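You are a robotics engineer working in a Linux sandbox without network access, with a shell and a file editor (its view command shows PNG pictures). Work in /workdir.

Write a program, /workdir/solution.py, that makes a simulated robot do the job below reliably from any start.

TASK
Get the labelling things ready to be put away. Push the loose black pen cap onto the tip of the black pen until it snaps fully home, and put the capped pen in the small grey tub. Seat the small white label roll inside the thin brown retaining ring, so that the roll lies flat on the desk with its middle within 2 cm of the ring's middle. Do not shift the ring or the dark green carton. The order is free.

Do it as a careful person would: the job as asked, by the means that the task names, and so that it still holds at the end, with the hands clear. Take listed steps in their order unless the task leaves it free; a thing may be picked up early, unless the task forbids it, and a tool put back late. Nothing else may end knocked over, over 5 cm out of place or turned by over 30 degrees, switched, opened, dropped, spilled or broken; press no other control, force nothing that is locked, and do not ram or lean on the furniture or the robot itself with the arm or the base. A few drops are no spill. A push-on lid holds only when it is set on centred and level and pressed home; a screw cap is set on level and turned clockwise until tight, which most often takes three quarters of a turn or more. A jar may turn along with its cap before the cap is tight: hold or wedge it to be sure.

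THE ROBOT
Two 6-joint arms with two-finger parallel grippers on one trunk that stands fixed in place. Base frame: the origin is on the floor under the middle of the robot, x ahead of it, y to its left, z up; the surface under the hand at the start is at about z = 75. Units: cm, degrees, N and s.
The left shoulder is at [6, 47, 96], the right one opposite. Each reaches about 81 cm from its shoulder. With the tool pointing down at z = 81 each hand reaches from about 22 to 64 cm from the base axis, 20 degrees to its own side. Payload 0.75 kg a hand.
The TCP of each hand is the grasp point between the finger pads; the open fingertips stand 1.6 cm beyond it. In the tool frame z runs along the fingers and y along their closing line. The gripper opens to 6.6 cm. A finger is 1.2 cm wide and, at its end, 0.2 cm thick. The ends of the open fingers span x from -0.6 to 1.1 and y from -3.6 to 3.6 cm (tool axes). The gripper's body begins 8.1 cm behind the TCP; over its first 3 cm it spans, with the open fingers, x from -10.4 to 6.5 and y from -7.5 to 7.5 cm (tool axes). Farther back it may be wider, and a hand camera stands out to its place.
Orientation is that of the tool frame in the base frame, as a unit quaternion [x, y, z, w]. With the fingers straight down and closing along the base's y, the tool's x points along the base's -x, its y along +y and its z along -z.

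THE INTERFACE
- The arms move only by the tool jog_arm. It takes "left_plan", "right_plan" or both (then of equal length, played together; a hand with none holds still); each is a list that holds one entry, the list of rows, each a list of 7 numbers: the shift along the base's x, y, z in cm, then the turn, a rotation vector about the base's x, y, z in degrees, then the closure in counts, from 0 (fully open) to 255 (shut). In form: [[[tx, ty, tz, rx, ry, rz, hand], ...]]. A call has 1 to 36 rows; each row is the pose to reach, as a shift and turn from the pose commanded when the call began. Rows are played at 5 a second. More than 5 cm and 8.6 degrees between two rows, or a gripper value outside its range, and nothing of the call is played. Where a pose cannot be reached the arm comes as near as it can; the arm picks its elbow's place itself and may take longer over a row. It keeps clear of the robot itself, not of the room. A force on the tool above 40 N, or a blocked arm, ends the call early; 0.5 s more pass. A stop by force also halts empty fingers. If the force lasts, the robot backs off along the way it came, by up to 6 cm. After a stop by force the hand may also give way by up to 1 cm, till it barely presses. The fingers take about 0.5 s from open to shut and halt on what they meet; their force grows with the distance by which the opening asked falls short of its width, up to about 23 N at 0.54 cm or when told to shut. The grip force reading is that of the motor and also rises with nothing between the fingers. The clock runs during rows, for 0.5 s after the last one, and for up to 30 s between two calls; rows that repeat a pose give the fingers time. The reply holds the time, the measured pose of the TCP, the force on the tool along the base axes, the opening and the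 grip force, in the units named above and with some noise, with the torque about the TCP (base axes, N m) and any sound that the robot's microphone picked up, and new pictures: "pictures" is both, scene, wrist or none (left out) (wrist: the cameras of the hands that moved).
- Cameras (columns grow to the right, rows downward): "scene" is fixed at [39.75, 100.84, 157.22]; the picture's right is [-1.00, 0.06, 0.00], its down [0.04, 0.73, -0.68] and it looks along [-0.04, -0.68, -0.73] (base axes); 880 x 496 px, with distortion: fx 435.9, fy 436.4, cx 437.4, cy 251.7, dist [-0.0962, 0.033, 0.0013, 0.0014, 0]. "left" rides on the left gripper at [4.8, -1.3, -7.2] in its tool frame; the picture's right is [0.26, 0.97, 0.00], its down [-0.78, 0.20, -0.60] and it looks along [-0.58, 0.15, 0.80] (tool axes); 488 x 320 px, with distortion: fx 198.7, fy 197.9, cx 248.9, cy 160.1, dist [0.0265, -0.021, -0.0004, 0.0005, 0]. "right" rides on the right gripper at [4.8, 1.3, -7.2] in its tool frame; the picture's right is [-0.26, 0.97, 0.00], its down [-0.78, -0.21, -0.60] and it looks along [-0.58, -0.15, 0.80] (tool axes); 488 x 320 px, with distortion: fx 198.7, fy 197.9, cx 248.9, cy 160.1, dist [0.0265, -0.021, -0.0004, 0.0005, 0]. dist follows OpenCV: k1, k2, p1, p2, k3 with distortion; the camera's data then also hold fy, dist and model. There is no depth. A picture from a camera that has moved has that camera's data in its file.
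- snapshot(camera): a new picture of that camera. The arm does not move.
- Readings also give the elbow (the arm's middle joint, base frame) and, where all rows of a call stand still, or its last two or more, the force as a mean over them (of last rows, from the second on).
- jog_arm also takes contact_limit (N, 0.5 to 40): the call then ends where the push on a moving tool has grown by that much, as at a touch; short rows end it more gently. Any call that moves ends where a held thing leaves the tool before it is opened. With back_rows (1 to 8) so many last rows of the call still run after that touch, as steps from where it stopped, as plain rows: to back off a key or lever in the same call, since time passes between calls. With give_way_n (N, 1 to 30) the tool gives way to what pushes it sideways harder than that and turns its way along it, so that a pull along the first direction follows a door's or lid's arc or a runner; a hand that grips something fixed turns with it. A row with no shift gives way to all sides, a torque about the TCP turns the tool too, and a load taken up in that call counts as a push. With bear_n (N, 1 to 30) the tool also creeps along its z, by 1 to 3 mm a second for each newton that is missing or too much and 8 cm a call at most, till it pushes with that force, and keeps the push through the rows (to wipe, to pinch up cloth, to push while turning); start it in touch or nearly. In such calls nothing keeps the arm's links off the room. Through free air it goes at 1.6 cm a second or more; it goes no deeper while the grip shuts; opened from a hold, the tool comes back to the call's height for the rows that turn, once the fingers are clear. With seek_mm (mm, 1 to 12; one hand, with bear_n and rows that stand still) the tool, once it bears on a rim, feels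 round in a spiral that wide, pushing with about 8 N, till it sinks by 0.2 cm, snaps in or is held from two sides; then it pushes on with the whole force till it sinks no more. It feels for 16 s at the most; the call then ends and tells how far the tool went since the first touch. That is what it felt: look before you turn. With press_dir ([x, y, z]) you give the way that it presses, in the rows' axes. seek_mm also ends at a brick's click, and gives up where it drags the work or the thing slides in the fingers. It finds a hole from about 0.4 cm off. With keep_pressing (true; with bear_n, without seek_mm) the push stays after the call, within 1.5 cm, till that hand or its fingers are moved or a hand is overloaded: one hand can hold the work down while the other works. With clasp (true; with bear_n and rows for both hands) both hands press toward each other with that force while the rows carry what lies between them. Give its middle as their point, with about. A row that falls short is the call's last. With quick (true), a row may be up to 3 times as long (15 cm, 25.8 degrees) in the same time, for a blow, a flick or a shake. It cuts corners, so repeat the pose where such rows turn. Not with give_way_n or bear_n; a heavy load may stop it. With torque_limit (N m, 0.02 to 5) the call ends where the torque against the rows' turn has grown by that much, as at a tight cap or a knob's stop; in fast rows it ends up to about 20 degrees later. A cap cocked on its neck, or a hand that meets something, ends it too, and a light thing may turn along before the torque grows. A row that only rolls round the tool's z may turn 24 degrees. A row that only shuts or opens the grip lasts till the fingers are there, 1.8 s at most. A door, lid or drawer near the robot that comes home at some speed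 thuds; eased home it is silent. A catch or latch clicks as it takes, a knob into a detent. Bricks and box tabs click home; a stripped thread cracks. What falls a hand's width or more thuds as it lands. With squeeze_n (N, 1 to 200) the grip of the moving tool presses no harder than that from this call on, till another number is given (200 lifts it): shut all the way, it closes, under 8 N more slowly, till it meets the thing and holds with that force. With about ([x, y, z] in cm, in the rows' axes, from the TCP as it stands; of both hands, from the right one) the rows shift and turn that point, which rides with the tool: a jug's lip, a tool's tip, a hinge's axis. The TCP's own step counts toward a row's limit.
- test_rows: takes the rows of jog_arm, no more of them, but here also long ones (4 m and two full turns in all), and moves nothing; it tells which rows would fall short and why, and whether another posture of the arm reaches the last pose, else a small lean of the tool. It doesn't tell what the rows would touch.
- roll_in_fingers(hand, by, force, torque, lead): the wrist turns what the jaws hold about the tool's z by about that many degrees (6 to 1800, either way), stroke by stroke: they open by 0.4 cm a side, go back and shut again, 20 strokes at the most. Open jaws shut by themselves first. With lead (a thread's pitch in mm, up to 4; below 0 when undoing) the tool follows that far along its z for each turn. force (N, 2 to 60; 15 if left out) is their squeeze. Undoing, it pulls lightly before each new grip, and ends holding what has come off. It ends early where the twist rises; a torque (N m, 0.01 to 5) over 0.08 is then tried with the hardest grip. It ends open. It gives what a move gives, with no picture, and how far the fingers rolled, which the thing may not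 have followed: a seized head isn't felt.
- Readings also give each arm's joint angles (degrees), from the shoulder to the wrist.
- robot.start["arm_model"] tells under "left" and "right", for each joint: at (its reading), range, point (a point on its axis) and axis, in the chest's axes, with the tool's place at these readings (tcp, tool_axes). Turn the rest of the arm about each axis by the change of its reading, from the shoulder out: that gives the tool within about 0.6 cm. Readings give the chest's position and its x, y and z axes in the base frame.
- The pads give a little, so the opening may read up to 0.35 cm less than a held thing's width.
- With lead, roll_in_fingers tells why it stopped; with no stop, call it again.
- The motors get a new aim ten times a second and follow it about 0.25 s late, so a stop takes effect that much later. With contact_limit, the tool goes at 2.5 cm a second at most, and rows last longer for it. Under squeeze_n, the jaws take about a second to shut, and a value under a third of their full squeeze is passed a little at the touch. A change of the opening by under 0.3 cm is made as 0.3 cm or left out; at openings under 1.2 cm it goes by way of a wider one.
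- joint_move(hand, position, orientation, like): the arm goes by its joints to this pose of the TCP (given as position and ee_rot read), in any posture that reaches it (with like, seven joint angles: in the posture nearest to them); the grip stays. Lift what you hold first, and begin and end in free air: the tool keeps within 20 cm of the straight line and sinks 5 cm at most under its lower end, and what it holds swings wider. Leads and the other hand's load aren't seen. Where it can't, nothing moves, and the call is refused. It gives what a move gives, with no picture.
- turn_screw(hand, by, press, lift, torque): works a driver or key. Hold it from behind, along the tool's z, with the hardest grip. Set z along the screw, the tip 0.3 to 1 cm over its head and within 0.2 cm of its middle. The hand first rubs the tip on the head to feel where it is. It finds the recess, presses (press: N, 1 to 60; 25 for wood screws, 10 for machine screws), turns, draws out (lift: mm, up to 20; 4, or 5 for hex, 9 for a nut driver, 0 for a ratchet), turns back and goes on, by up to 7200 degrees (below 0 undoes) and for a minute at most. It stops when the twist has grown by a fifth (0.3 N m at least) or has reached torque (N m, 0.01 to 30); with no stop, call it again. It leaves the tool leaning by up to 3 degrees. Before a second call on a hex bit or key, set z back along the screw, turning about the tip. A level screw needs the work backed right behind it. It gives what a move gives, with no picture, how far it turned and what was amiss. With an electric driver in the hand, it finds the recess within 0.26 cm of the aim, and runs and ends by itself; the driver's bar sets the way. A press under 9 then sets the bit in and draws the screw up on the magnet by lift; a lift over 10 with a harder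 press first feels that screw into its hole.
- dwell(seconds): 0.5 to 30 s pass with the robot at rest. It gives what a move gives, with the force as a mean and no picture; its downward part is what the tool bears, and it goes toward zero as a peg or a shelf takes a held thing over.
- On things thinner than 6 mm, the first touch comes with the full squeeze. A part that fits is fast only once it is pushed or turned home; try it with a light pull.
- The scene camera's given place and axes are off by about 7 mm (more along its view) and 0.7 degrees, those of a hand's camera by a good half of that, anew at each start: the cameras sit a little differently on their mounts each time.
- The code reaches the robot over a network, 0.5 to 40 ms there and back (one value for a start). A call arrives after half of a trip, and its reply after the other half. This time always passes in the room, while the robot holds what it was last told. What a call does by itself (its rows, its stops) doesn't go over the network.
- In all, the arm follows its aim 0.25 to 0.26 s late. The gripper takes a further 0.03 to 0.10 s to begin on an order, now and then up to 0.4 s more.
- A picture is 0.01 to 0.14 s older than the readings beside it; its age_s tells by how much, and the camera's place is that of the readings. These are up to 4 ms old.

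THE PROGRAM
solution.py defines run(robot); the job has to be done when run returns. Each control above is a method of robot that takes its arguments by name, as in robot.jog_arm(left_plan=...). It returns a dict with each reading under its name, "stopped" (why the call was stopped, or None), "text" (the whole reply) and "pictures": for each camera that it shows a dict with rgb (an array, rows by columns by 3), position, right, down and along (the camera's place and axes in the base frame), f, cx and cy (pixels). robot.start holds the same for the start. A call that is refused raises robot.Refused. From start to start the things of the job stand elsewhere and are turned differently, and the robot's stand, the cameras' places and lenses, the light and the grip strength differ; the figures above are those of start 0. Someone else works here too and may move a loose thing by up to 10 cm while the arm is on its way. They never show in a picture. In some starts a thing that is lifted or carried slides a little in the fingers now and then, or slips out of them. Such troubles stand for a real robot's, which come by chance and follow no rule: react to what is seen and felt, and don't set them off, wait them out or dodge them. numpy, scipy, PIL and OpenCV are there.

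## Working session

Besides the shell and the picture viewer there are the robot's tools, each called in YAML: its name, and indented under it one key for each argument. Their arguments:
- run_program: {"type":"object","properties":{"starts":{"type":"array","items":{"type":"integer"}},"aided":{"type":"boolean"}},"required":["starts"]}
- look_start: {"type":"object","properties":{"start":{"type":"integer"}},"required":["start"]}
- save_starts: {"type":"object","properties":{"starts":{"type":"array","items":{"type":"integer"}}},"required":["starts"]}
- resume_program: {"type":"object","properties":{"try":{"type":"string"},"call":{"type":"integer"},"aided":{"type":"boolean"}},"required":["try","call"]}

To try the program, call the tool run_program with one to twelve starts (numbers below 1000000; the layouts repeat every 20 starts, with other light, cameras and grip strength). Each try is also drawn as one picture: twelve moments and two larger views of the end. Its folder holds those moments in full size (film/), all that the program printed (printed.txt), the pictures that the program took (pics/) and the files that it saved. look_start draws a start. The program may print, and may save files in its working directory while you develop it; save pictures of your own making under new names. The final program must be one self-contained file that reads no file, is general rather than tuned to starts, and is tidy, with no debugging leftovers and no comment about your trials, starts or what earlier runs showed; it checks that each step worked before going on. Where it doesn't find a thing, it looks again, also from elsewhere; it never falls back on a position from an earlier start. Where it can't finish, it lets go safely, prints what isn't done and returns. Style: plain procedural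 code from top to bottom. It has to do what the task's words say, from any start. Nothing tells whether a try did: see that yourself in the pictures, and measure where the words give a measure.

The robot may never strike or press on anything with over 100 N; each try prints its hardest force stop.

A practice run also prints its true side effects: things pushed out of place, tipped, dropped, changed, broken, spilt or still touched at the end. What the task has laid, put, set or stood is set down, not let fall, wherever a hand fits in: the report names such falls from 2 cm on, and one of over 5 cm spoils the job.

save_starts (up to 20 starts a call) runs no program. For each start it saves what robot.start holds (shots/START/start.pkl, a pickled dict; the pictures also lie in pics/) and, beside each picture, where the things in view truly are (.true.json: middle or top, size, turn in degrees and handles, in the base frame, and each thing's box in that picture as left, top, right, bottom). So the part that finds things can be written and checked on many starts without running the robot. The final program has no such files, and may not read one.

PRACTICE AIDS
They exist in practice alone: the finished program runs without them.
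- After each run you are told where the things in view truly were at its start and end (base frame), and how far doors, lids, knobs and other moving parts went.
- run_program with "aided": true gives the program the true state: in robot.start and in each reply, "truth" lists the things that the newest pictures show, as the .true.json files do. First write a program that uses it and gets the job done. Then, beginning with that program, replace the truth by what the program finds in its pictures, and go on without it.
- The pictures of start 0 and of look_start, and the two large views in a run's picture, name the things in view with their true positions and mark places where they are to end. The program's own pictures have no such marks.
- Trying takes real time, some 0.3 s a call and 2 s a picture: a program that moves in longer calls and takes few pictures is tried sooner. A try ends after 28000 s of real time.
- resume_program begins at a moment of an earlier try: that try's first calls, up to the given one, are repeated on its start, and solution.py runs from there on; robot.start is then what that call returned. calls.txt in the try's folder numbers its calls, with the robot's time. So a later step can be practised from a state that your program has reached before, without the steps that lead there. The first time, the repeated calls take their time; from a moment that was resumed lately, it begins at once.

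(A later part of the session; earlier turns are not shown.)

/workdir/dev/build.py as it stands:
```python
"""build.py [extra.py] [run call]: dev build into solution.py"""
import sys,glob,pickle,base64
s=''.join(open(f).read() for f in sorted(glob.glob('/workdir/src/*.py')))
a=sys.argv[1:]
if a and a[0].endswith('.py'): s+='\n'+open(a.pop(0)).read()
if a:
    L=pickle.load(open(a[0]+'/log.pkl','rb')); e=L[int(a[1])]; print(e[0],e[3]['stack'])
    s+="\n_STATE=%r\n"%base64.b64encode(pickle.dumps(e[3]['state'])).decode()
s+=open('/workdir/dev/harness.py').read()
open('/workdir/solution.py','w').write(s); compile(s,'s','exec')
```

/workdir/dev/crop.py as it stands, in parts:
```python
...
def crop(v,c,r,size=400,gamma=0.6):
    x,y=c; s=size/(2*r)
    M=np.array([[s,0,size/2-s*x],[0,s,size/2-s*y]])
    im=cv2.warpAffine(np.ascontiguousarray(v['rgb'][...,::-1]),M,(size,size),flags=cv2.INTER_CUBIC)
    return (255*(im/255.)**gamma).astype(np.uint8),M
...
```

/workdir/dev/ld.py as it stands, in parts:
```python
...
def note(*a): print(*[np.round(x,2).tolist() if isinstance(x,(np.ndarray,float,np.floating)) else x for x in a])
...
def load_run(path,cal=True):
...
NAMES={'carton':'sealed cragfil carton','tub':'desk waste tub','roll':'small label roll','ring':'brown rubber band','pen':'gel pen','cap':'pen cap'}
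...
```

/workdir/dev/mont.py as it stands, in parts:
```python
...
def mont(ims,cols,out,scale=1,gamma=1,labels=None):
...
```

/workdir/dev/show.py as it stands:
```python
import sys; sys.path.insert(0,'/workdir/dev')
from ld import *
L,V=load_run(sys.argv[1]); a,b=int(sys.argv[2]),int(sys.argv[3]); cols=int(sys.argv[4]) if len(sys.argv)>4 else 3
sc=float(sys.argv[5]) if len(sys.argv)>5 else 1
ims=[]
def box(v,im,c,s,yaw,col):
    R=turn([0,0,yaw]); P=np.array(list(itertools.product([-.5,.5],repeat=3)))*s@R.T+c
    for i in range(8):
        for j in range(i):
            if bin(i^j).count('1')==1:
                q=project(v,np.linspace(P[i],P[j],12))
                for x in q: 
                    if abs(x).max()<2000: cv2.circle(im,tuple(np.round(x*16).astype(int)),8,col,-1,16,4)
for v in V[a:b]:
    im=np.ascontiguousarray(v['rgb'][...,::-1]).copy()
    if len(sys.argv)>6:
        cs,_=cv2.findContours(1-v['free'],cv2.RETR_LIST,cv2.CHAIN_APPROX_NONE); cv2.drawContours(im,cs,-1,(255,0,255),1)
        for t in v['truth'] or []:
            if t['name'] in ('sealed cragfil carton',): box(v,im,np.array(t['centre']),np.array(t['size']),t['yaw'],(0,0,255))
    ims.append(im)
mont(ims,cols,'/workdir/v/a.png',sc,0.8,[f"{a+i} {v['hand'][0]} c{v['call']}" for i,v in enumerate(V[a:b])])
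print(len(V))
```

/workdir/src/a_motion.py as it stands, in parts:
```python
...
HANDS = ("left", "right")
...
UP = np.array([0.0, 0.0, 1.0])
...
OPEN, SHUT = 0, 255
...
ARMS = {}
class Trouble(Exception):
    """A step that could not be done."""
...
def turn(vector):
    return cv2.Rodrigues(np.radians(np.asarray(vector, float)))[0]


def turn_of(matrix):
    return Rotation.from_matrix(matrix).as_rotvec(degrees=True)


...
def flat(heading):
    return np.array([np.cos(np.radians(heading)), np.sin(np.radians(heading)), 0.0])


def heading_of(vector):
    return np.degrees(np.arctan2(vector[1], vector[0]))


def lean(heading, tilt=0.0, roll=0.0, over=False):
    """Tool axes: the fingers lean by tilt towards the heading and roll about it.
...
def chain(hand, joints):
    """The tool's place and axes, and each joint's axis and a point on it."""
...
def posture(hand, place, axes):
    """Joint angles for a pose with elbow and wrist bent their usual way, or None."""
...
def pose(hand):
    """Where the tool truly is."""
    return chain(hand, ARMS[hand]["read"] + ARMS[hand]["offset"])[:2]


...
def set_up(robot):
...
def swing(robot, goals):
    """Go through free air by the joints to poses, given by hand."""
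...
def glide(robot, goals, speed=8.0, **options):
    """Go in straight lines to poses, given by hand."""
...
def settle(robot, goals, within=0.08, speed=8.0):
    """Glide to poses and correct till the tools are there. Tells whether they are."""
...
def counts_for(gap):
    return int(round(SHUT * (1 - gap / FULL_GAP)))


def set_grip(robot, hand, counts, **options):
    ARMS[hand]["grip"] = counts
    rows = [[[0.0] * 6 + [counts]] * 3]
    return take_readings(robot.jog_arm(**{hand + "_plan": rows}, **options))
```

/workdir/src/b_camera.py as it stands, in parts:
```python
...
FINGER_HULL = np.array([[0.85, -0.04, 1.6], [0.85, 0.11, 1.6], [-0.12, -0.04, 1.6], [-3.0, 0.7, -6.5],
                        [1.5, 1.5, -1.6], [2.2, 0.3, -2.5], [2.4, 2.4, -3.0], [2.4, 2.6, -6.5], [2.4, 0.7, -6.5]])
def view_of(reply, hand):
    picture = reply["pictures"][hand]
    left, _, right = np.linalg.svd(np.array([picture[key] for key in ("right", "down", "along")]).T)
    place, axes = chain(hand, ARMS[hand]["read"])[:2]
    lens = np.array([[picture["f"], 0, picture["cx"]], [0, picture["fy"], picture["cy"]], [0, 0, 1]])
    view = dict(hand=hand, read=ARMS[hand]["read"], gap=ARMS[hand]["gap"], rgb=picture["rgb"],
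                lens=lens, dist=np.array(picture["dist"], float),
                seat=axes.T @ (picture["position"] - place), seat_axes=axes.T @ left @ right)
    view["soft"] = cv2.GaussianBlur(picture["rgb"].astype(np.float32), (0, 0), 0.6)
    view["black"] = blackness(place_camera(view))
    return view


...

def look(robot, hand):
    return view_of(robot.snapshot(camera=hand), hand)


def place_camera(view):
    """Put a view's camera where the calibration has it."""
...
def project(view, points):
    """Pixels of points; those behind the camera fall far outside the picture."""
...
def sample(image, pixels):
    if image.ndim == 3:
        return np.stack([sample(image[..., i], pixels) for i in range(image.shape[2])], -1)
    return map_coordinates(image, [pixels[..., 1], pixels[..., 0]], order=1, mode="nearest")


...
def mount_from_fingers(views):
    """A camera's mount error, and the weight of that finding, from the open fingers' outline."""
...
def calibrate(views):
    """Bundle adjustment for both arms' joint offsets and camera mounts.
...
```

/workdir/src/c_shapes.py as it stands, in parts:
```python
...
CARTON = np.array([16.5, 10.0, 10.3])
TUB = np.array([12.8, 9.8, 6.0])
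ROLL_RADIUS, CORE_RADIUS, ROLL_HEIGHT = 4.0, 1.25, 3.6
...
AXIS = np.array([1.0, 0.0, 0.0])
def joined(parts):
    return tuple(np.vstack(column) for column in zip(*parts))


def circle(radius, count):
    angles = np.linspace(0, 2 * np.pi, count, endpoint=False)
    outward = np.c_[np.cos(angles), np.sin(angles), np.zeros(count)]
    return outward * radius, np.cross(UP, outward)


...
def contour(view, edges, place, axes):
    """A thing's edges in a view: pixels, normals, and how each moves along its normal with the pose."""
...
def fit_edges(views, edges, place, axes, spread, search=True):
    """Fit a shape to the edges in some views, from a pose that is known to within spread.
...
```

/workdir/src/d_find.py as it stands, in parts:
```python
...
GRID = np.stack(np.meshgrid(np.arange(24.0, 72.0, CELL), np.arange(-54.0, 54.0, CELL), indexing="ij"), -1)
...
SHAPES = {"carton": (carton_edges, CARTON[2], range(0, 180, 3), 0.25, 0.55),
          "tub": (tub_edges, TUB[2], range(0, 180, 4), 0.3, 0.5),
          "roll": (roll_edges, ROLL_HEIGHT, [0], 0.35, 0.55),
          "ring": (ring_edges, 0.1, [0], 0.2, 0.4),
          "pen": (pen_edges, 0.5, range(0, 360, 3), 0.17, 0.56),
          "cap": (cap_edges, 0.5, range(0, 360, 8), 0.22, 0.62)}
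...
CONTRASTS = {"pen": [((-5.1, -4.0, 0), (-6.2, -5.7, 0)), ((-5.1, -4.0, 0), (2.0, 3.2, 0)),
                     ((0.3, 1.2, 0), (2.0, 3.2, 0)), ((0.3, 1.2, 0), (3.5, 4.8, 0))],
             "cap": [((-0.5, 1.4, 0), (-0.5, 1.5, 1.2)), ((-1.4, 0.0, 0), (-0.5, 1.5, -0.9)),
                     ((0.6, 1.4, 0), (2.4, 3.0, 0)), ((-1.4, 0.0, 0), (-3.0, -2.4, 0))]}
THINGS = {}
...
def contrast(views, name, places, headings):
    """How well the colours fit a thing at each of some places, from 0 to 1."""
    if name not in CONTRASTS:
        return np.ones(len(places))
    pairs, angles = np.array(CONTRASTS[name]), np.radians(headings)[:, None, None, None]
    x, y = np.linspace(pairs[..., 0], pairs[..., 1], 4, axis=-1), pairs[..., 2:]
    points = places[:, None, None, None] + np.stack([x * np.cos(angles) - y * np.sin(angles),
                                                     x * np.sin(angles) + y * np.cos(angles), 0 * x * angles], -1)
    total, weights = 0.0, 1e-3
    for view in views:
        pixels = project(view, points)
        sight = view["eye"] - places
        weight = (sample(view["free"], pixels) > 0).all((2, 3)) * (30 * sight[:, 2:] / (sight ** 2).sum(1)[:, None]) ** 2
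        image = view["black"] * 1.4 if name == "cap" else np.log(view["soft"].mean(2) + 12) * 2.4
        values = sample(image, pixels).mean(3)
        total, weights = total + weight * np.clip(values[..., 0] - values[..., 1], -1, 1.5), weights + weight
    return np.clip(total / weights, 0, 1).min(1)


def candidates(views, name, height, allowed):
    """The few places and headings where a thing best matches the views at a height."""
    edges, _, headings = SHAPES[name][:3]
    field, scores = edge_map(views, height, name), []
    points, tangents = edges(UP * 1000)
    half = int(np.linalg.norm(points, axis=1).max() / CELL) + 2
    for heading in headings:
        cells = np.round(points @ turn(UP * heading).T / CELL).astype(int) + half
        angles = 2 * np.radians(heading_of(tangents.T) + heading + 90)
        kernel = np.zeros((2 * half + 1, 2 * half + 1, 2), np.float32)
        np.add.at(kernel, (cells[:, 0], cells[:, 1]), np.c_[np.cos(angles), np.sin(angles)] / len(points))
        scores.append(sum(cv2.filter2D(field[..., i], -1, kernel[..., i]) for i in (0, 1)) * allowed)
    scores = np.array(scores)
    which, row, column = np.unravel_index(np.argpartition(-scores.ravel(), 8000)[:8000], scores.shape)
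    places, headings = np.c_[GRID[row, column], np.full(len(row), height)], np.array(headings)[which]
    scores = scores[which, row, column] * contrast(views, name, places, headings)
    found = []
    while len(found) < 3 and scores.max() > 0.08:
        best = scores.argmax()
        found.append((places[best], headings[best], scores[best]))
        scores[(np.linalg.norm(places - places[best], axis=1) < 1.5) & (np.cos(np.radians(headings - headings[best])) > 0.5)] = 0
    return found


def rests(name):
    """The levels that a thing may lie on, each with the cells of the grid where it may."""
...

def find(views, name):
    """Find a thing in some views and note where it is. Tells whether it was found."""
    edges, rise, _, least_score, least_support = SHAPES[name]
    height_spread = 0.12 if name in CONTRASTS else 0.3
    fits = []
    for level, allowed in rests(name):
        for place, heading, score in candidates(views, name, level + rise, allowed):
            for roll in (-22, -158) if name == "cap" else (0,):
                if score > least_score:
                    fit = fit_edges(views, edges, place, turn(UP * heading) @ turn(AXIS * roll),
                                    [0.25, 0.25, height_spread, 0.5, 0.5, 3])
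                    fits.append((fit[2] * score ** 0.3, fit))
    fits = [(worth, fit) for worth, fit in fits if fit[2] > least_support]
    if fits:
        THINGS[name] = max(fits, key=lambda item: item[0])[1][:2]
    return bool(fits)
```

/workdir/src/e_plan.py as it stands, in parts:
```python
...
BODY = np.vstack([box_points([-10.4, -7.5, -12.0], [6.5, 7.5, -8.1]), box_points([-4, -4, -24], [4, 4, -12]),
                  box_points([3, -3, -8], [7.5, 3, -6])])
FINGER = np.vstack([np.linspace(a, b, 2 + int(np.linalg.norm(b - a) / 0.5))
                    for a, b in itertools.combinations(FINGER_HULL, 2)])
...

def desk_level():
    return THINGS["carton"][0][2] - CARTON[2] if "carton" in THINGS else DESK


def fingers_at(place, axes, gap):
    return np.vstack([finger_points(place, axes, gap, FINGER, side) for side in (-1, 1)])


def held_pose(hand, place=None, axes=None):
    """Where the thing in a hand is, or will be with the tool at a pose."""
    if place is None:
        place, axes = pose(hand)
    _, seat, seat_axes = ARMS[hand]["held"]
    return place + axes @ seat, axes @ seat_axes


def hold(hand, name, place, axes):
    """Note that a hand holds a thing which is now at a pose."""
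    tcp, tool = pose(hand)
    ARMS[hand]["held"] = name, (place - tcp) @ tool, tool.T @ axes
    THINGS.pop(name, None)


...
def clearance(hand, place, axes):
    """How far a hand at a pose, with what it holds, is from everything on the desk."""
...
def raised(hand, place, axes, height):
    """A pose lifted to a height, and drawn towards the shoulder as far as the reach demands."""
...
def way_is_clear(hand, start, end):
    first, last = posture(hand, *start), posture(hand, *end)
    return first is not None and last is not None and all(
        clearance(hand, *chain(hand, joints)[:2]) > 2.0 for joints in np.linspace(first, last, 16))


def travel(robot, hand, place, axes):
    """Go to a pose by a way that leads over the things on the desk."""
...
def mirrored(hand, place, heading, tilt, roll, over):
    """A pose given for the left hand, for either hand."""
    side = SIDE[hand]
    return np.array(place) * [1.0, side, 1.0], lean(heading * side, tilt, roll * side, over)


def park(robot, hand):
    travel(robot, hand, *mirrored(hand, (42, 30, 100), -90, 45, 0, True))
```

```bash
cd /workdir && python3 - <<'EOF'
s=open('src/b_camera.py').read()
a=s.index('    view["black"] = blackness'); b=s.index('def look(')
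s=s[:a]+'''    view["grey"], view["black"] = tones(place_camera(view))
    return view


def tones(view):
    """How colourless and how like black plastic each pixel is, from 0 to 1; the fingers tell the colour cast."""
    tone = np.log(cv2.GaussianBlur(view["soft"], (0, 0), 0.6) + 12)
    light = cv2.morphologyEx(view["soft"].mean(2), cv2.MORPH_OPEN, np.ones((5, 5), np.uint8))
    fingers = (view["free"] == 0) & (light <= np.median(light[view["free"] == 0]))
    tone -= np.median(tone[fingers], axis=0)
    colour = (np.maximum(tone @ [-0.5, 1, -0.5] + 0.015, 0) / 0.1
              + np.maximum(np.abs(tone @ [1, 0, -1] + 0.08) - 0.12, 0) / 0.3)
    bright = np.maximum(light / np.percentile(light, 93) - 0.42, 0) / 0.45
    return np.clip([1.3 - colour, 1 - colour - bright], 0, 1).astype(np.float32)


'''+s[b:]
open('src/b_camera.py','w').write(s)
s=open('src/d_find.py').read()
s=s.replace('''        values = sample(image, pixels).mean(3)
        total, weights = total + weight * np.clip(values[..., 0] - values[..., 1], -1, 1.5), weights + weight
''','''        values = sample(image, pixels).mean(3)
        grey = sample(view["grey"], pixels).mean(3).min(2) if name == "pen" else 1
        total, weights = total + weight * grey * np.clip(values[..., 0] - values[..., 1], -1, 1.5), weights + weight
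''')
s=s.replace('''def find(views, name):
    """Find a thing in some views and note where it is. Tells whether it was found."""
    edges, rise, _, least_score, least_support = SHAPES[name]
    height_spread = 0.12 if name in CONTRASTS else 0.3
    fits = []
    for level, allowed in rests(name):
        for place, heading, score in candidates(views, name, level + rise, allowed):
''','''def find(views, name, within=None):
    """Find a thing in some views, within some way of where it last was, and note its pose.

    Tells whether it was found.
    """
    edges, rise, _, least_score, least_support = SHAPES[name]
    height_spread = 0.12 if name in CONTRASTS else 0.3
    near = np.linalg.norm(GRID - THINGS[name][0][:2], axis=2) < within if within else True
    fits = []
    for level, allowed in rests(name):
        for place, heading, score in candidates(views, name, level + rise, allowed & near):
''')
s=s.replace('''    edges, _, headings = SHAPES[name][:3]
    field''','''    if not allowed.any():
        return []
    edges, _, headings = SHAPES[name][:3]
    field''')
s+='''

def shows(view, name):
    """Whether a view shows a thing where it is noted."""
    place, axes = THINGS[name]
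    support = fit_edges([view], SHAPES[name][0], place, axes, [0.1, 0.1, 0.1, 0.5, 0.5, 1], False)[2]
    return support > 0.8 * SHAPES[name][4] and contrast([view], name, place[None], [heading_of(axes[:, 0])])[0] > 0.3
'''
open('src/d_find.py','w').write(s)

s=open('src/e_plan.py').read()
a=s.index('FINGER = np.vstack'); b=s.index('def desk_level')
s=s[:a]+'''PAD_END = np.array([[-0.4, 0.0, 1.6], [0.85, 0.0, 1.6]])
FINGER = np.vstack([np.linspace(a, b, 2 + int(np.linalg.norm(b - a) / 0.5))
                    for a, b in itertools.combinations(np.vstack([FINGER_HULL, PAD_END]), 2)])
# Half the length and the radius of the room that each rod takes.
RODS = {"pen": (7.0, 0.5), "cap": (2.3, 0.7)}
BULK = {name: np.outer(np.linspace(-half, half, 15), AXIS) for name, (half, _) in RODS.items()}
BULK["roll"] = circle(ROLL_RADIUS, 16)[0] - UP * ROLL_HEIGHT


def beyond(excess):
    """The distance from a solid, given how far a point lies past each of its bounds."""
    return np.linalg.norm(np.maximum(excess, 0), axis=1) + np.minimum(excess.max(1), 0)


def distances(points, ignore=None):
    """How far each point is from the desk and the things on it."""
    result = points[:, 2] - desk_level()
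    for name in set(THINGS) - {"ring", ignore}:
        local = (points - THINGS[name][0]) @ THINGS[name][1]
        if name == "carton":
            excess = np.c_[np.abs(local[:, :2]) - CARTON[:2] / 2, local[:, 2]]
        elif name == "tub":
            excess = np.c_[np.abs(beyond(np.abs(local[:, :2]) - TUB[:2] / 2) + 0.3) - 0.3, local[:, 2]]
        elif name == "roll":
            radius = np.linalg.norm(local[:, :2], axis=1)
            excess = np.c_[np.maximum(radius - ROLL_RADIUS, CORE_RADIUS - radius), local[:, 2]]
        else:
            excess = np.c_[np.abs(local[:, 0]), np.linalg.norm(local[:, 1:], axis=1)] - RODS[name]
        result = np.minimum(result, beyond(excess))
    return result


'''+s[b:]
s=s.replace("clearance(hand, *chain(hand, joints)[:2]) > 2.0","clearance(hand, *chain(hand, joints)[:2]) > 1.8")
open('src/e_plan.py','w').write(s)
EOF
cat > src/f_look.py <<'EOF'


# ------------------------------------------------------------------- looking

SURVEY = [((36, 28, 108), 0, 0, 0, False), ((46, 33, 102), -45, 5, 10, False), ((32, 20, 101), -5, 25, 25, False),
          ((42, 16, 103), 35, 8, -10, False), ((43, 31, 103), -90, 40, 0, True), ((46, 24, 98), -90, 55, 55, True),
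          ((46, 16, 99), -90, 45, 0, True), ((49, 15, 101), 0, 40, -15, True)]


def tour(robot, hands, shift=(0, 0, 0)):
    """Views of the whole desk."""
    views = []
    for place, *how in SURVEY:
        swing(robot, {hand: raised(hand, *mirrored(hand, np.add(place, shift), *how), 0) for hand in hands})
        views += [look(robot, hand) for hand in hands]
    return views


def survey(robot):
    """Calibrate the arms and their cameras, and find the things."""
    views = tour(robot, HANDS)
    for hand in HANDS:
        ARMS[hand]["fingers"] = mount_from_fingers([view for view in views if view["hand"] == hand])
    note(calibrate(views))
    for name in SHAPES:
        note(name, find(views, name), THINGS[name][0], heading_of(THINGS[name][1][:, 0]))


def views_over(robot, hand, spot, height, offsets):
    """Views down on a spot; the offsets count away from the hand's shoulder and across that way."""
    heading, views = heading_of(spot - ARMS[hand]["points"][1]), []
    for offset in offsets:
        place = spot + turn(UP * heading) @ np.r_[offset, 0]
        travel(robot, hand, *raised(hand, place, lean(heading, 40, 0, True), height))
        views.append(look(robot, hand))
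    return views


def search(robot, hand, name):
    """Look for a thing that is not where it was: first near that place, then farther off."""
    spot, height = THINGS[name][0], THINGS["carton"][0][2] + 8
    views = views_over(robot, hand, spot, height, [(-5, -5), (-5, 5), (2, 0)])
    if not find(views, name, 13):
        views += views_over(robot, hand, spot, height + 2, [(-10, -14), (4, -12), (4, 12), (-10, 14)])
        if not find(views, name, 25):
            raise Trouble(f"the {name} cannot be found")
    note("search", name, THINGS[name][0], heading_of(THINGS[name][1][:, 0]))


def refit_carton(views):
    place, axes, support, count = fit_edges(views, carton_edges, *THINGS["carton"], [0.4, 0.4, 0.4, 0.5, 0.5, 1])
    note("carton", place, support, count)
    if support > 0.5 and count > 60:
        THINGS["carton"] = place, axes
EOF
cat > src/g_grasp.py <<'EOF'


# ------------------------------------------------------------------ grasping

ROD_GAP = 2.2
# The place along each rod where it is held while the two are joined.
JOIN_GRIP = {"pen": 0.7, "cap": 0.0}


def rod_grasp(hand, name, along, leans):
    """The first of some tool leans with which a hand can take a rod, as a pose of the tool, or None."""
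    place, axes = THINGS[name]
    heading = heading_of(axes[:, 0])
    for about, tilt, roll, over in leans:
        tool = lean(heading + about, tilt, roll, over)
        up = turn(flat(heading + about) * roll) @ UP
        end = PAD_END @ tool.T
        lowest = end.mean(0) if tilt < 5 else end[(end @ up).argmin()]
        for depth in (0.4, 0.32, 0.24, 0.16):
            tcp = place + along * flat(heading) - depth * up - lowest
            fingers = np.vstack([fingers_at(tcp, tool, gap) for gap in (1.0, ROD_GAP)])
            if distances(fingers, name).min() > 0.0:
                break
        else:
            continue
        if distances(tcp + BODY @ tool.T, name).min() > 0.3 and posture(hand, tcp, tool) is not None:
            note("grasp", about, tilt, roll, over, depth)
            return tcp, tool
    return None


def join_grasp(hand, name):
    """A grasp that leaves the working end of a rod free and in the camera's sight."""
    leans = [(0, tilt, roll, True) for roll in (0, -10, 10, -20, 20) for tilt in (45, 40, 35)]
    return rod_grasp(hand, name, JOIN_GRIP[name], leans)


def approach(robot, hand, name, plan):
    """Bring an open hand over a thing and see it closely there. Gives the planned grasp, or None."""
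    for _ in range(5):
        grasp = plan(hand, name)
        if grasp is None:
            return None
        tcp, tool = grasp
        views = []
        for offset in (UP * 6 - tool[:, 1] * 3, UP * 6 + tool[:, 1] * 3, UP * 2.5 + tool[:, 2] * 1.5):
            stop = raised(hand, tcp + offset - tool[:, 2] * 1.5, tool, 0)
            glide(robot, {hand: stop}) if views else travel(robot, hand, *stop)
            views.append(look(robot, hand))
        refit_carton(views)
        if find(views, name, 2.0) and shows(views[-1], name):
            note("seen", name, THINGS[name][0], heading_of(THINGS[name][1][:, 0]))
            return plan(hand, name)
        search(robot, hand, name)
    raise Trouble(f"the {name} is not where it seemed to be")


def lower(robot, hand, place, axes):
    """Come down to a pose close over a surface, without bearing on that."""
    glide(robot, {hand: (place + UP * 1.2, axes)})
    settle(robot, {hand: (place + UP * 0.5, axes)}, 0.12, 4)
    for _ in range(3):
        glide(robot, {hand: (place, axes)}, 2)
        note("down", pose(hand)[0] - place)
        if pose(hand)[0][2] - place[2] < 0.08:
            break


def holds(robot, hand):
    """Whether a hand still has its thing; if not, that is noted as lying under it."""
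    arm = ARMS[hand]
    if arm["held"] and arm["gap"] < 0.4:
        THINGS[arm["held"][0]] = held_pose(hand)
        arm["held"] = None
        set_grip(robot, hand, OPEN)
    return bool(arm["held"])


def take_rod(robot, hand, name, plan):
    """Pick up the pen or the cap. Tells whether the plan had a grasp for it."""
    for _ in range(5):
        grasp = approach(robot, hand, name, plan)
        if grasp is None:
            return False
        set_grip(robot, hand, counts_for(ROD_GAP))
        lower(robot, hand, *grasp)
        look(robot, hand)
        set_grip(robot, hand, SHUT)
        hold(hand, name, *THINGS[name])
        note("gap", ARMS[hand]["gap"])
        look(robot, hand)
        glide(robot, {hand: raised(hand, grasp[0] + UP * 5, grasp[1], 0)}, 5)
        look(robot, hand)
        if holds(robot, hand):
            return True
        search(robot, hand, name)
    raise Trouble(f"the {name} does not stay in the fingers")
EOF
cat > dev/t3.py <<'EOF'
def run(robot):
    set_up(robot)
    survey(robot)
    park(robot,'right')
    take_rod(robot,'left','pen',join_grasp)
    park(robot,'left')
    take_rod(robot,'right','cap',join_grasp)
    J=np.array([44,3,94.])
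    travel(robot,'right',J+[0,-6,0],lean(90,45,-28,True)); look(robot,'right')
    travel(robot,'left',J+[0,10,0],lean(-90,45,-52,True)); look(robot,'left'); look(robot,'right')
    for d in (3,1):
        goals={}
        for h,end,s in (('left',6.4,1),('right',1.8,-1)):
            p,a=held_pose(h); tcp,tool=pose(h)
            goals[h]=tcp+(J+[0,s*d/2,0]-(p+a[:,0]*end)),tool
        settle(robot,goals); look(robot,'left'); look(robot,'right')
EOF
cat > dev/an16.py <<'EOF'
from ld import *
import time
for run in ('011_start5','008_start0','008_start14','008_start10','008_start18'):
    L,V=load_run('../runs/'+run); THINGS.clear()
    find(V[:16],'carton')
    print(run,find(V[:16],'pen'),THINGS['pen'][0],find(V[:16],'cap'),THINGS['cap'][0])
    print([shows(v,'pen') for v in V[16:19]],find(V[16:19],'pen'),THINGS['pen'][0],[shows(v,'pen') for v in V[16:19]])
    if run[:3]=='008': print(find(V[19:22],'cap',2),THINGS['cap'][0],[shows(v,'cap') for v in V[19:22]])
EOF
python3 dev/build.py dev/t3.py; cd dev; python3 an16.py
```

```text
011_start5 True [51.8   4.36 85.88] True [47.59 -3.69 85.89]
[np.True_, np.True_, np.False_] False [51.8   4.36 85.88] [np.True_, np.True_, np.False_]
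008_start0 True [51.75  3.72 85.84] True [47.68 -3.79 85.72]
[np.True_, np.True_, np.True_] True [51.72  3.63 85.76] [np.True_, np.True_, np.True_]
True [47.63 -3.67 85.72] [np.True_, np.True_, np.True_]
008_start14 True [51.99  4.19 85.61] True [47.71 -3.7  85.71]
[np.True_, np.True_, np.True_] True [51.97  4.11 85.54] [np.True_, np.True_, np.True_]
True [47.85 -3.5  85.45] [np.True_, np.True_, np.True_]
008_start10 True [57.98 -0.59 85.64] True [53.69 -8.59 85.75]
[np.True_, np.True_, np.True_] True [57.97 -0.68 85.53] [np.True_, np.True_, np.True_]
True [53.85 -8.36 85.53] [np.True_, np.True_, np.True_]
008_start18 True [56.76  9.11 85.93] True [52.76  1.15 85.77]
[np.True_, np.True_, np.True_] True [56.82  9.03 85.84] [np.True_, np.True_, np.True_]
True [52.75  1.21 85.77] [np.True_, np.True_, np.True_]
```

run_program:
  starts: [5]
  aided: true

```text
start 5: the program ran to its end; ended at 123 s after 83 calls; force stops 0; side effects: pen is still touched; pen/cap is still touched; picture: runs/012_start5/film.png
truly, at the start (base frame, cm): gel pen middle [52.0, 4.2, 85.8], turned -90.0 degrees; desk waste tub middle [40.2, 20.3, 78.0], turned 127.0 degrees; small label roll middle [48.3, -15.9, 76.8], turned -111.0 degrees; bare desk strip top [42.7, 13.0, 75.0], turned -90.0 degrees; pen cap middle [47.7, -3.5, 85.7], turned 0.0 degrees; brown rubber band middle [36.4, -14.5, 75.1], turned -89.0 degrees; sealed cragfil carton middle [48.0, 0.0, 80.1], turned -90.0 degrees; tester switch middle [64.4, -24.6, 78.9], turned to -12.0 degrees (shut -12.0, open 12.0); bare phone screen middle [66.2, 13.5, 75.4], turned -93.0 degrees; silicone work mat middle [67.5, 13.0, 75.1], turned -89.0 degrees; protective film middle [66.9, 22.4, 75.6],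 its own corners [[58.4, 25.4, 75.6], [58.9, 18.5, 75.6], [74.6, 19.6, 75.6], [74.1, 26.5, 75.6]], 100% lying open; filmed phone screen middle [66.5, 22.5, 75.4], turned -86.0 degrees; test key middle [69.8, -24.6, 78.8], slid to -0.0 (shut 0.0, open 0.2); contact bar middle [74.2, -6.9, 85.2], turned to 110.0 degrees (shut 0.0, open 110.0); lot h pouch middle [67.1, 3.2, 75.6]; screen tester middle [71.0, -19.0, 77.4], turned -90.0 degrees
truly, at the end (base frame, cm): gel pen middle [44.4, 9.6, 94.1], turned 173.0 degrees; desk waste tub middle [40.2, 20.3, 78.0], turned 127.0 degrees; small label roll middle [48.3, -15.9, 76.8], turned -111.0 degrees; bare desk strip top [42.7, 13.0, 75.0], turned -90.0 degrees; pen cap middle [44.1, 0.5, 94.1], turned 0.0 degrees; sealed cragfil carton middle [48.0, 0.0, 80.1], turned -90.0 degrees; brown rubber band middle [36.4, -14.5, 75.1], turned -89.0 degrees; bare phone screen middle [66.2, 13.5, 75.4], turned -93.0 degrees; silicone work mat middle [67.5, 13.0, 75.1], turned -89.0 degrees; lot h pouch middle [67.1, 3.2, 75.6]; protective film middle [66.9, 22.4, 75.6], its own corners [[58.4, 25.4, 75.6], [58.9, 18.5, 75.6], [74.6, 19.6, 75.6], [74.1, 26.5, 75.6]], 100% lying open; filmed phone screen middle [66.5, 22.5, 75.4], turned -86.0 degrees; contact bar middle [74.2, -6.9, 85.2], turned to 110.0 degrees (shut 0.0, open 110.0); tester switch middle [64.4, -24.6, 78.9], turned to -12.0 degrees (shut -12.0, open 12.0); screen tester middle [71.0, -19.0, 77.4], turned -90.0 degrees; test key middle [69.8, -24.6, 78.8], slid to -0.0 (shut 0.0, open 0.2)
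truly, parts that move: tester switch turns from -12 (shut) to 12 (open) degrees: -12 at the start, -12 to -12 on the way, -12 at the end; test key slides from 0 (shut) to 2 (open) mm: -0 at the start, -0 to -0 on the way, -0 at the end; contact bar turns from 0 (shut) to 110 (open) degrees: 110 at the start, 110 to 110 on the way, 110 at the end; near dust flap of the y-series carton turns from 0 (shut) to 150 (open) degrees: 142 at the start, 142 to 142 on the way, 142 at the end; y-series carton tuck flap turns from 4 (shut) to 90 (open) degrees: 18 at the start, 18 to 18 on the way, 18 at the end; y-series carton lid turns from 0 (shut) to 175 (open) degrees: 100 at the start, 100 to 100 on the way, 100 at the end
```

```bash
cd /workdir && cat runs/012_start5/notes.txt | cut -c1-250; python3 dev/show.py runs/012_start5 -9 100 3 1
```

```text
25 [39, 61, 64, 81, 33, 17, 55, 49, 21, 16, 92, 100, 60, 79, 83, 103]
25 carton True [47.94, 0.26, 85.15] 0.4
25 tub True [40.05, 20.52, 80.66] 37.4
25 roll True [48.3, -15.63, 78.6] -0.0
25 ring True [36.44, -14.29, 75.03] 0.0
25 pen True [51.81, 4.44, 85.79] -0.4
25 cap True [47.76, -3.48, 85.66] 90.95
27 grasp 0 45 0 True 0.4
33 carton [47.83, 0.12, 85.06] 0.69 236
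33 seen pen [51.76, 4.36, 85.5] 0.32
33 grasp 0 45 0 True 0.4
41 down [0.11, -0.08, 0.31]
42 down [0.02, -0.03, 0.03]
44 gap 0.87
49 grasp 0 45 0 True 0.4
55 carton [47.87, 0.38, 85.16] 0.62 247
55 seen cap [47.73, -3.28, 85.76] 90.47
55 grasp 0 45 0 True 0.4
59 down [-0.04, 0.09, -0.06]
61 gap 0.95
83 cpu 23.37
35
```

View /workdir/v/a.png

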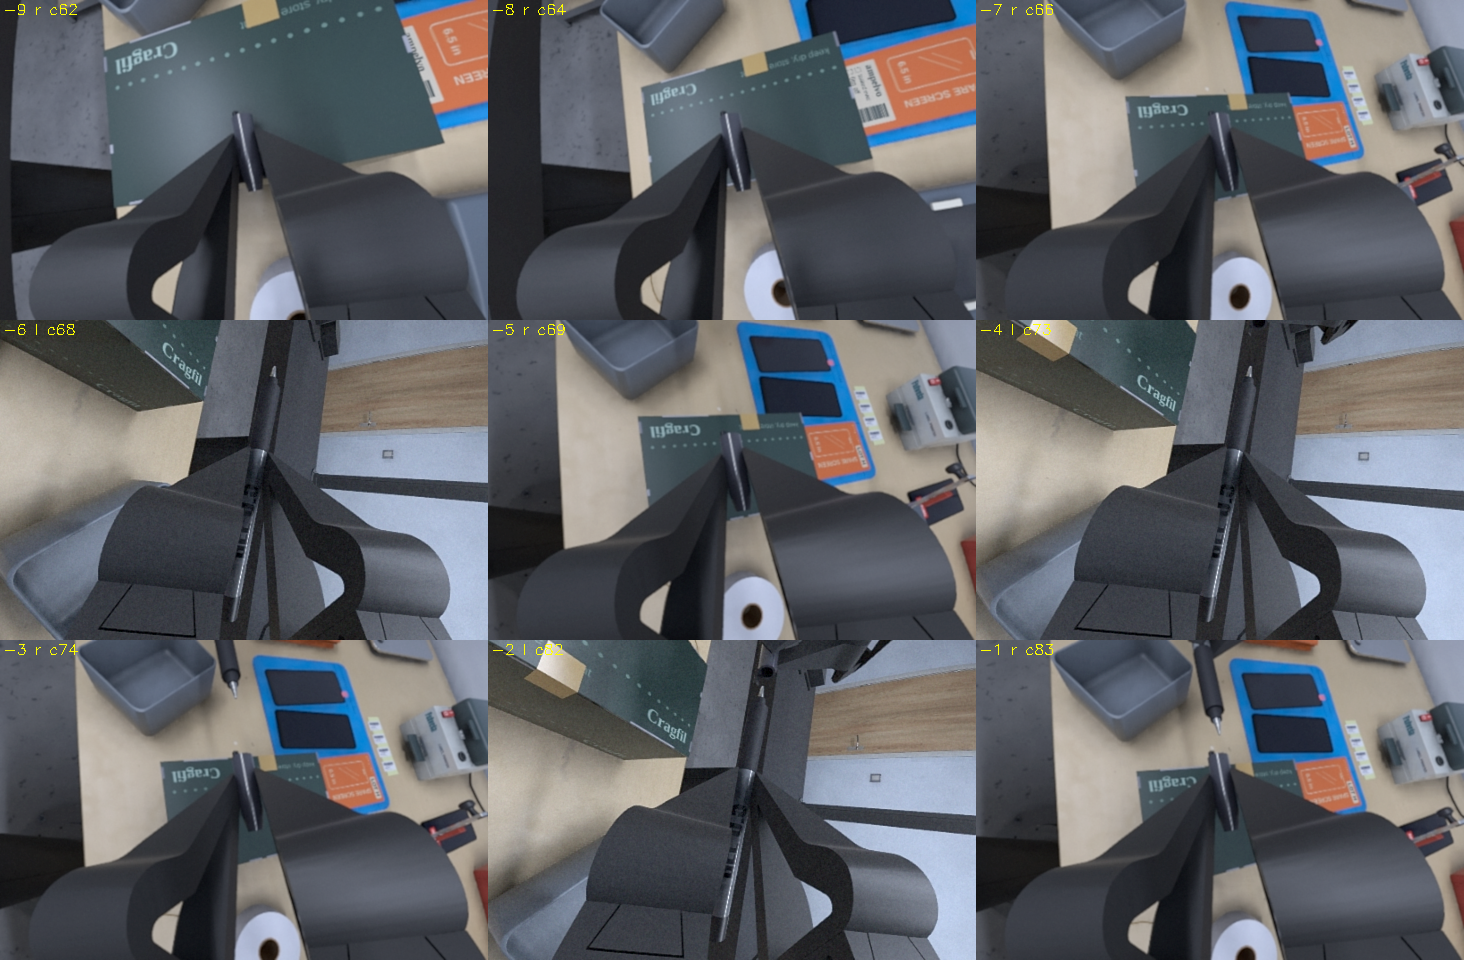

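```bash
cd /workdir && cat > dev/an17.py <<'EOF'
from crop import *
run=sys.argv[1]
L,V=load_run(run)
ims=[]
for v in V[int(sys.argv[2]):]:
    a,t=L[v['call']][3]['state']; ARMS.update(a)
    out=[v['call'],v['hand']]
    for h in HANDS:
        if ARMS[h]['held']:
            n=ARMS[h]['held'][0]; p,R=held_pose(h); T=[x for x in v['truth'] if x['name']==NAMES[n]]
            out+=[n,p,round(heading_of(R[:,0]),1),round(np.degrees(np.arccos(R[2,0])),1),'true',[(x['centre'],x['yaw'],x['tilt']) for x in T]]
    note(*out)
for v in V[-4:]:
    a,t=L[v['call']][3]['state']; ARMS.update(a)
    p,R=held_pose('left'); c=project(v,p+R[:,0]*6.4)
    im,M=crop(v,c,70,700,0.55)
    for h in HANDS:
        px=contour(v,SHAPES[ARMS[h]['held'][0]][0],*held_pose(h))[0]
        for q in px@M[:,:2].T+M[:,2]: cv2.circle(im,tuple(np.round(q*16).astype(int)),18,(0,0,255),-1,16,4)
    ims.append(im)
mont(ims,2,'/workdir/v/a.png')
EOF
cd dev; python3 an17.py ../runs/012_start5 19
```

```text
43 left
45 left pen [51.76, 4.36, 85.5] 0.3 89.2 true [([52.0, 4.1, 85.9], -91.0, 89)]
47 left pen [51.69, 4.46, 89.84] 0.2 90.0 true [([51.9, 4.2, 90.2], -91.0, 90)]
51 right pen [42.04, 29.64, 99.17] -91.1 88.4 true [([42.3, 29.4, 99.4], 177.0, 88)]
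53 right pen [42.02, 29.64, 99.17] -91.1 88.4 true [([42.3, 29.5, 99.4], 177.0, 88)]
55 right pen [42.0, 29.65, 99.18] -91.2 88.4 true [([42.3, 29.5, 99.4], 177.0, 88)]
60 right pen [41.94, 29.68, 99.22] -91.0 88.5 true [([42.2, 29.5, 99.5], 177.0, 88)]
62 right pen [41.94, 29.68, 99.25] -91.1 88.4 true [([42.2, 29.5, 99.5], 177.0, 88)] cap [47.73, -3.28, 85.76] 90.5 91.0 true [([47.8, -3.4, 85.9], 0.0, 90)]
64 right pen [41.94, 29.66, 99.28] -91.0 88.3 true [([42.2, 29.5, 99.5], 177.0, 88)] cap [47.82, -3.34, 90.77] 90.7 91.1 true [([47.9, -3.5, 90.9], 0.0, 90)]
66 right pen [41.93, 29.67, 99.31] -91.0 88.3 true [([42.2, 29.5, 99.6], 177.0, 88)] cap [44.44, -2.23, 93.24] 89.5 90.7 true [([44.5, -2.3, 93.3], 0.0, 90)]
68 left pen [43.18, 12.94, 93.57] -89.6 88.9 true [([43.6, 12.8, 93.8], 173.0, 88)] cap [44.39, -2.26, 93.28] 89.4 90.7 true [([44.4, -2.3, 93.4], 0.0, 90)]
69 right pen [43.18, 12.94, 93.57] -89.6 88.9 true [([43.6, 12.8, 93.8], 173.0, 88)] cap [44.39, -2.26, 93.28] 89.4 90.7 true [([44.4, -2.3, 93.4], 0.0, 90)]
73 left pen [43.91, 10.91, 93.93] -89.7 88.8 true [([44.3, 10.7, 94.1], 173.0, 88)] cap [43.91, -0.26, 94.02] 89.5 90.7 true [([44.0, -0.4, 94.1], 0.0, 90)]
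74 right pen [43.91, 10.91, 93.93] -89.7 88.8 true [([44.3, 10.7, 94.1], 173.0, 88)] cap [43.91, -0.26, 94.02] 89.5 90.7 true [([44.0, -0.4, 94.1], 0.0, 90)]
82 left pen [44.0, 9.79, 93.87] -89.5 88.8 true [([44.4, 9.6, 94.1], 173.0, 88)] cap [43.99, 0.65, 94.02] 89.6 90.9 true [([44.1, 0.5, 94.1], 0.0, 90)]
83 right pen [44.0, 9.79, 93.87] -89.5 88.8 true [([44.4, 9.6, 94.1], 173.0, 88)] cap [43.99, 0.65, 94.02] 89.6 90.9 true [([44.1, 0.5, 94.1], 0.0, 90)]
```

View /workdir/v/a.png

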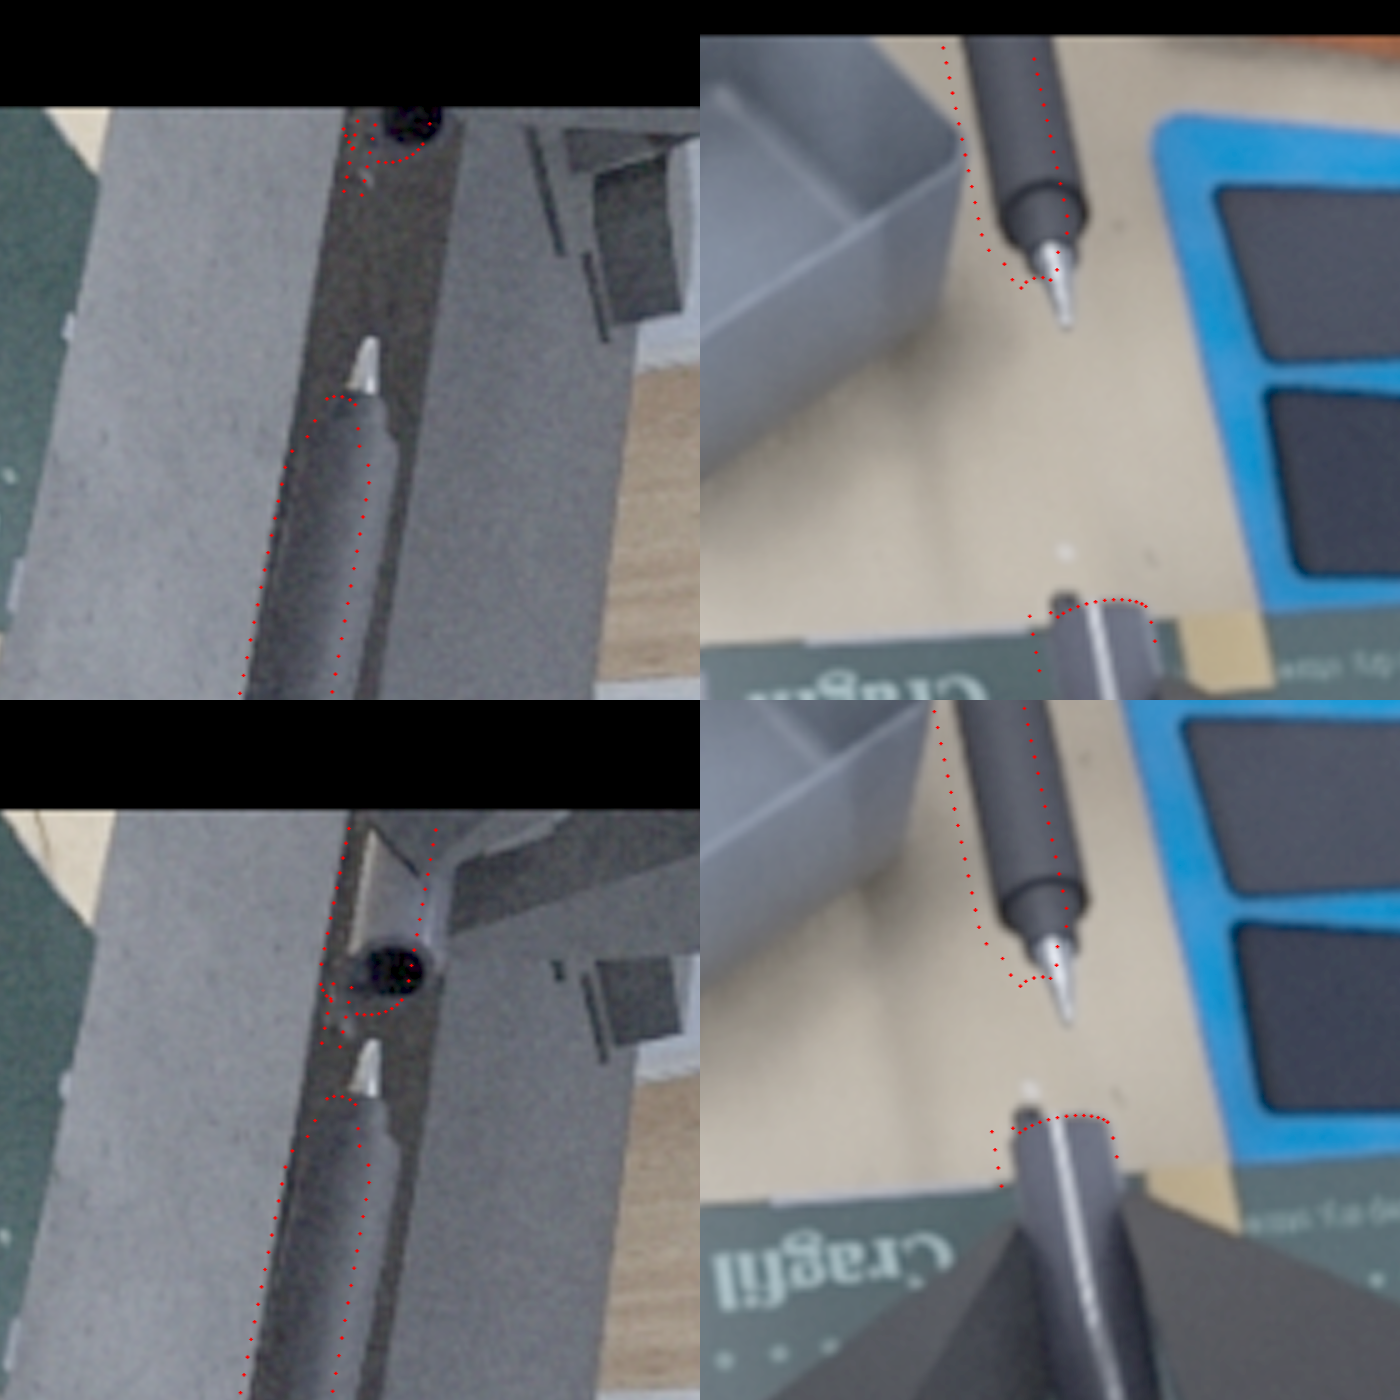

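```bash
cd /workdir && tail -3 runs/012_start5/calls.txt | cut -c1-200; cat > dev/t4.py <<'EOF'
def run(robot):
    p0,R0=pose('right'); l0,L0=pose('left')
    for d in (0.5,1.0,1.5,2.0,2.5,3.0,3.5,4.0,4.5,5.0):
        r=glide(robot,{'right':(p0+[0,d,0],R0)},2)
        note(d,'R',pose('right')[0]-p0,turn_of(pose('right')[1]@R0.T),'L',pose('left')[0]-l0,turn_of(pose('left')[1]@L0.T),r['right_wrist_force'],r['left_wrist_force'],ARMS['right']['gap'],ARMS['left']['gap'])
        look(robot,'left'); v=robot.snapshot(camera='right')
        note([(x['centre'],x['yaw'],x['tilt']) for x in v['truth'] if x['name'] in('gel pen','pen cap')])
        if r['stopped']: break
EOF
python3 dev/build.py dev/t4.py runs/012_start5 83
```

```text
81 123.0 s jog_arm
82 123.0 s snapshot
83 123.1 s snapshot
snapshot ['look']
```

resume_program:
  try: "012_start5"
  call: 83
  aided: true

```text
start 5: the program ran to its end; ended at 135 s after 30 calls; force stops 0; side effects: pen is still touched; pen/cap is still touched; picture: runs/013_start5/film.png
truly, at the start (base frame, cm): gel pen middle [52.0, 4.2, 85.8], turned -90.0 degrees; desk waste tub middle [40.2, 20.3, 78.0], turned 127.0 degrees; small label roll middle [48.3, -15.9, 76.8], turned -111.0 degrees; bare desk strip top [42.7, 13.0, 75.0], turned -90.0 degrees; pen cap middle [47.7, -3.5, 85.7], turned 0.0 degrees; brown rubber band middle [36.4, -14.5, 75.1], turned -89.0 degrees; sealed cragfil carton middle [48.0, 0.0, 80.1], turned -90.0 degrees; tester switch middle [64.4, -24.6, 78.9], turned to -12.0 degrees (shut -12.0, open 12.0); bare phone screen middle [66.2, 13.5, 75.4], turned -93.0 degrees; silicone work mat middle [67.5, 13.0, 75.1], turned -89.0 degrees; protective film middle [66.9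, 22.4, 75.6], its own corners [[58.4, 25.4, 75.6], [58.9, 18.5, 75.6], [74.6, 19.6, 75.6], [74.1, 26.5, 75.6]], 100% lying open; filmed phone screen middle [66.5, 22.5, 75.4], turned -86.0 degrees; test key middle [69.8, -24.6, 78.8], slid to -0.0 (shut 0.0, open 0.2); contact bar middle [74.2, -6.9, 85.2], turned to 110.0 degrees (shut 0.0, open 110.0); lot h pouch middle [67.1, 3.2, 75.6]; screen tester middle [71.0, -19.0, 77.4], turned -90.0 degrees
truly, at the end (base frame, cm): gel pen middle [45.4, 11.3, 93.8], turned 171.0 degrees; desk waste tub middle [40.2, 20.3, 78.0], turned 127.0 degrees; small label roll middle [48.3, -15.9, 76.8], turned -111.0 degrees; bare desk strip top [42.7, 13.0, 75.0], turned -90.0 degrees; pen cap middle [44.9, 4.8, 94.0], turned -5.0 degrees; sealed cragfil carton middle [48.0, 0.0, 80.1], turned -90.0 degrees; bare phone screen middle [66.2, 13.5, 75.4], turned -93.0 degrees; brown rubber band middle [36.4, -14.5, 75.1], turned -89.0 degrees; silicone work mat middle [67.5, 13.0, 75.1], turned -89.0 degrees; lot h pouch middle [67.1, 3.2, 75.6]; protective film middle [66.9, 22.4, 75.6], its own corners [[58.4, 25.4, 75.6], [58.9, 18.5, 75.6], [74.6, 19.6, 75.6], [74.1, 26.5, 75.6]], 100% lying open; filmed phone screen middle [66.5, 22.5, 75.4], turned -86.0 degrees; contact bar middle [74.2, -6.9, 85.2], turned to 110.0 degrees (shut 0.0, open 110.0); lot k pouch middle [67.1, 37.3, 77.2]; lot k pouch middle [67.0, 37.4, 76.3]; tester switch middle [64.4, -24.6, 78.9], turned to -12.0 degrees (shut -12.0, open 12.0)
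truly, parts that move: tester switch turns from -12 (shut) to 12 (open) degrees: -12 at the start, -12 to -12 on the way, -12 at the end; test key slides from 0 (shut) to 2 (open) mm: -0 at the start, -0 to -0 on the way, -0 at the end; contact bar turns from 0 (shut) to 110 (open) degrees: 110 at the start, 110 to 110 on the way, 110 at the end; near dust flap of the y-series carton turns from 0 (shut) to 150 (open) degrees: 142 at the start, 142 to 142 on the way, 142 at the end; y-series carton tuck flap turns from 4 (shut) to 90 (open) degrees: 18 at the start, 18 to 18 on the way, 18 at the end; y-series carton lid turns from 0 (shut) to 175 (open) degrees: 100 at the start, 100 to 100 on the way, 100 at the end
```

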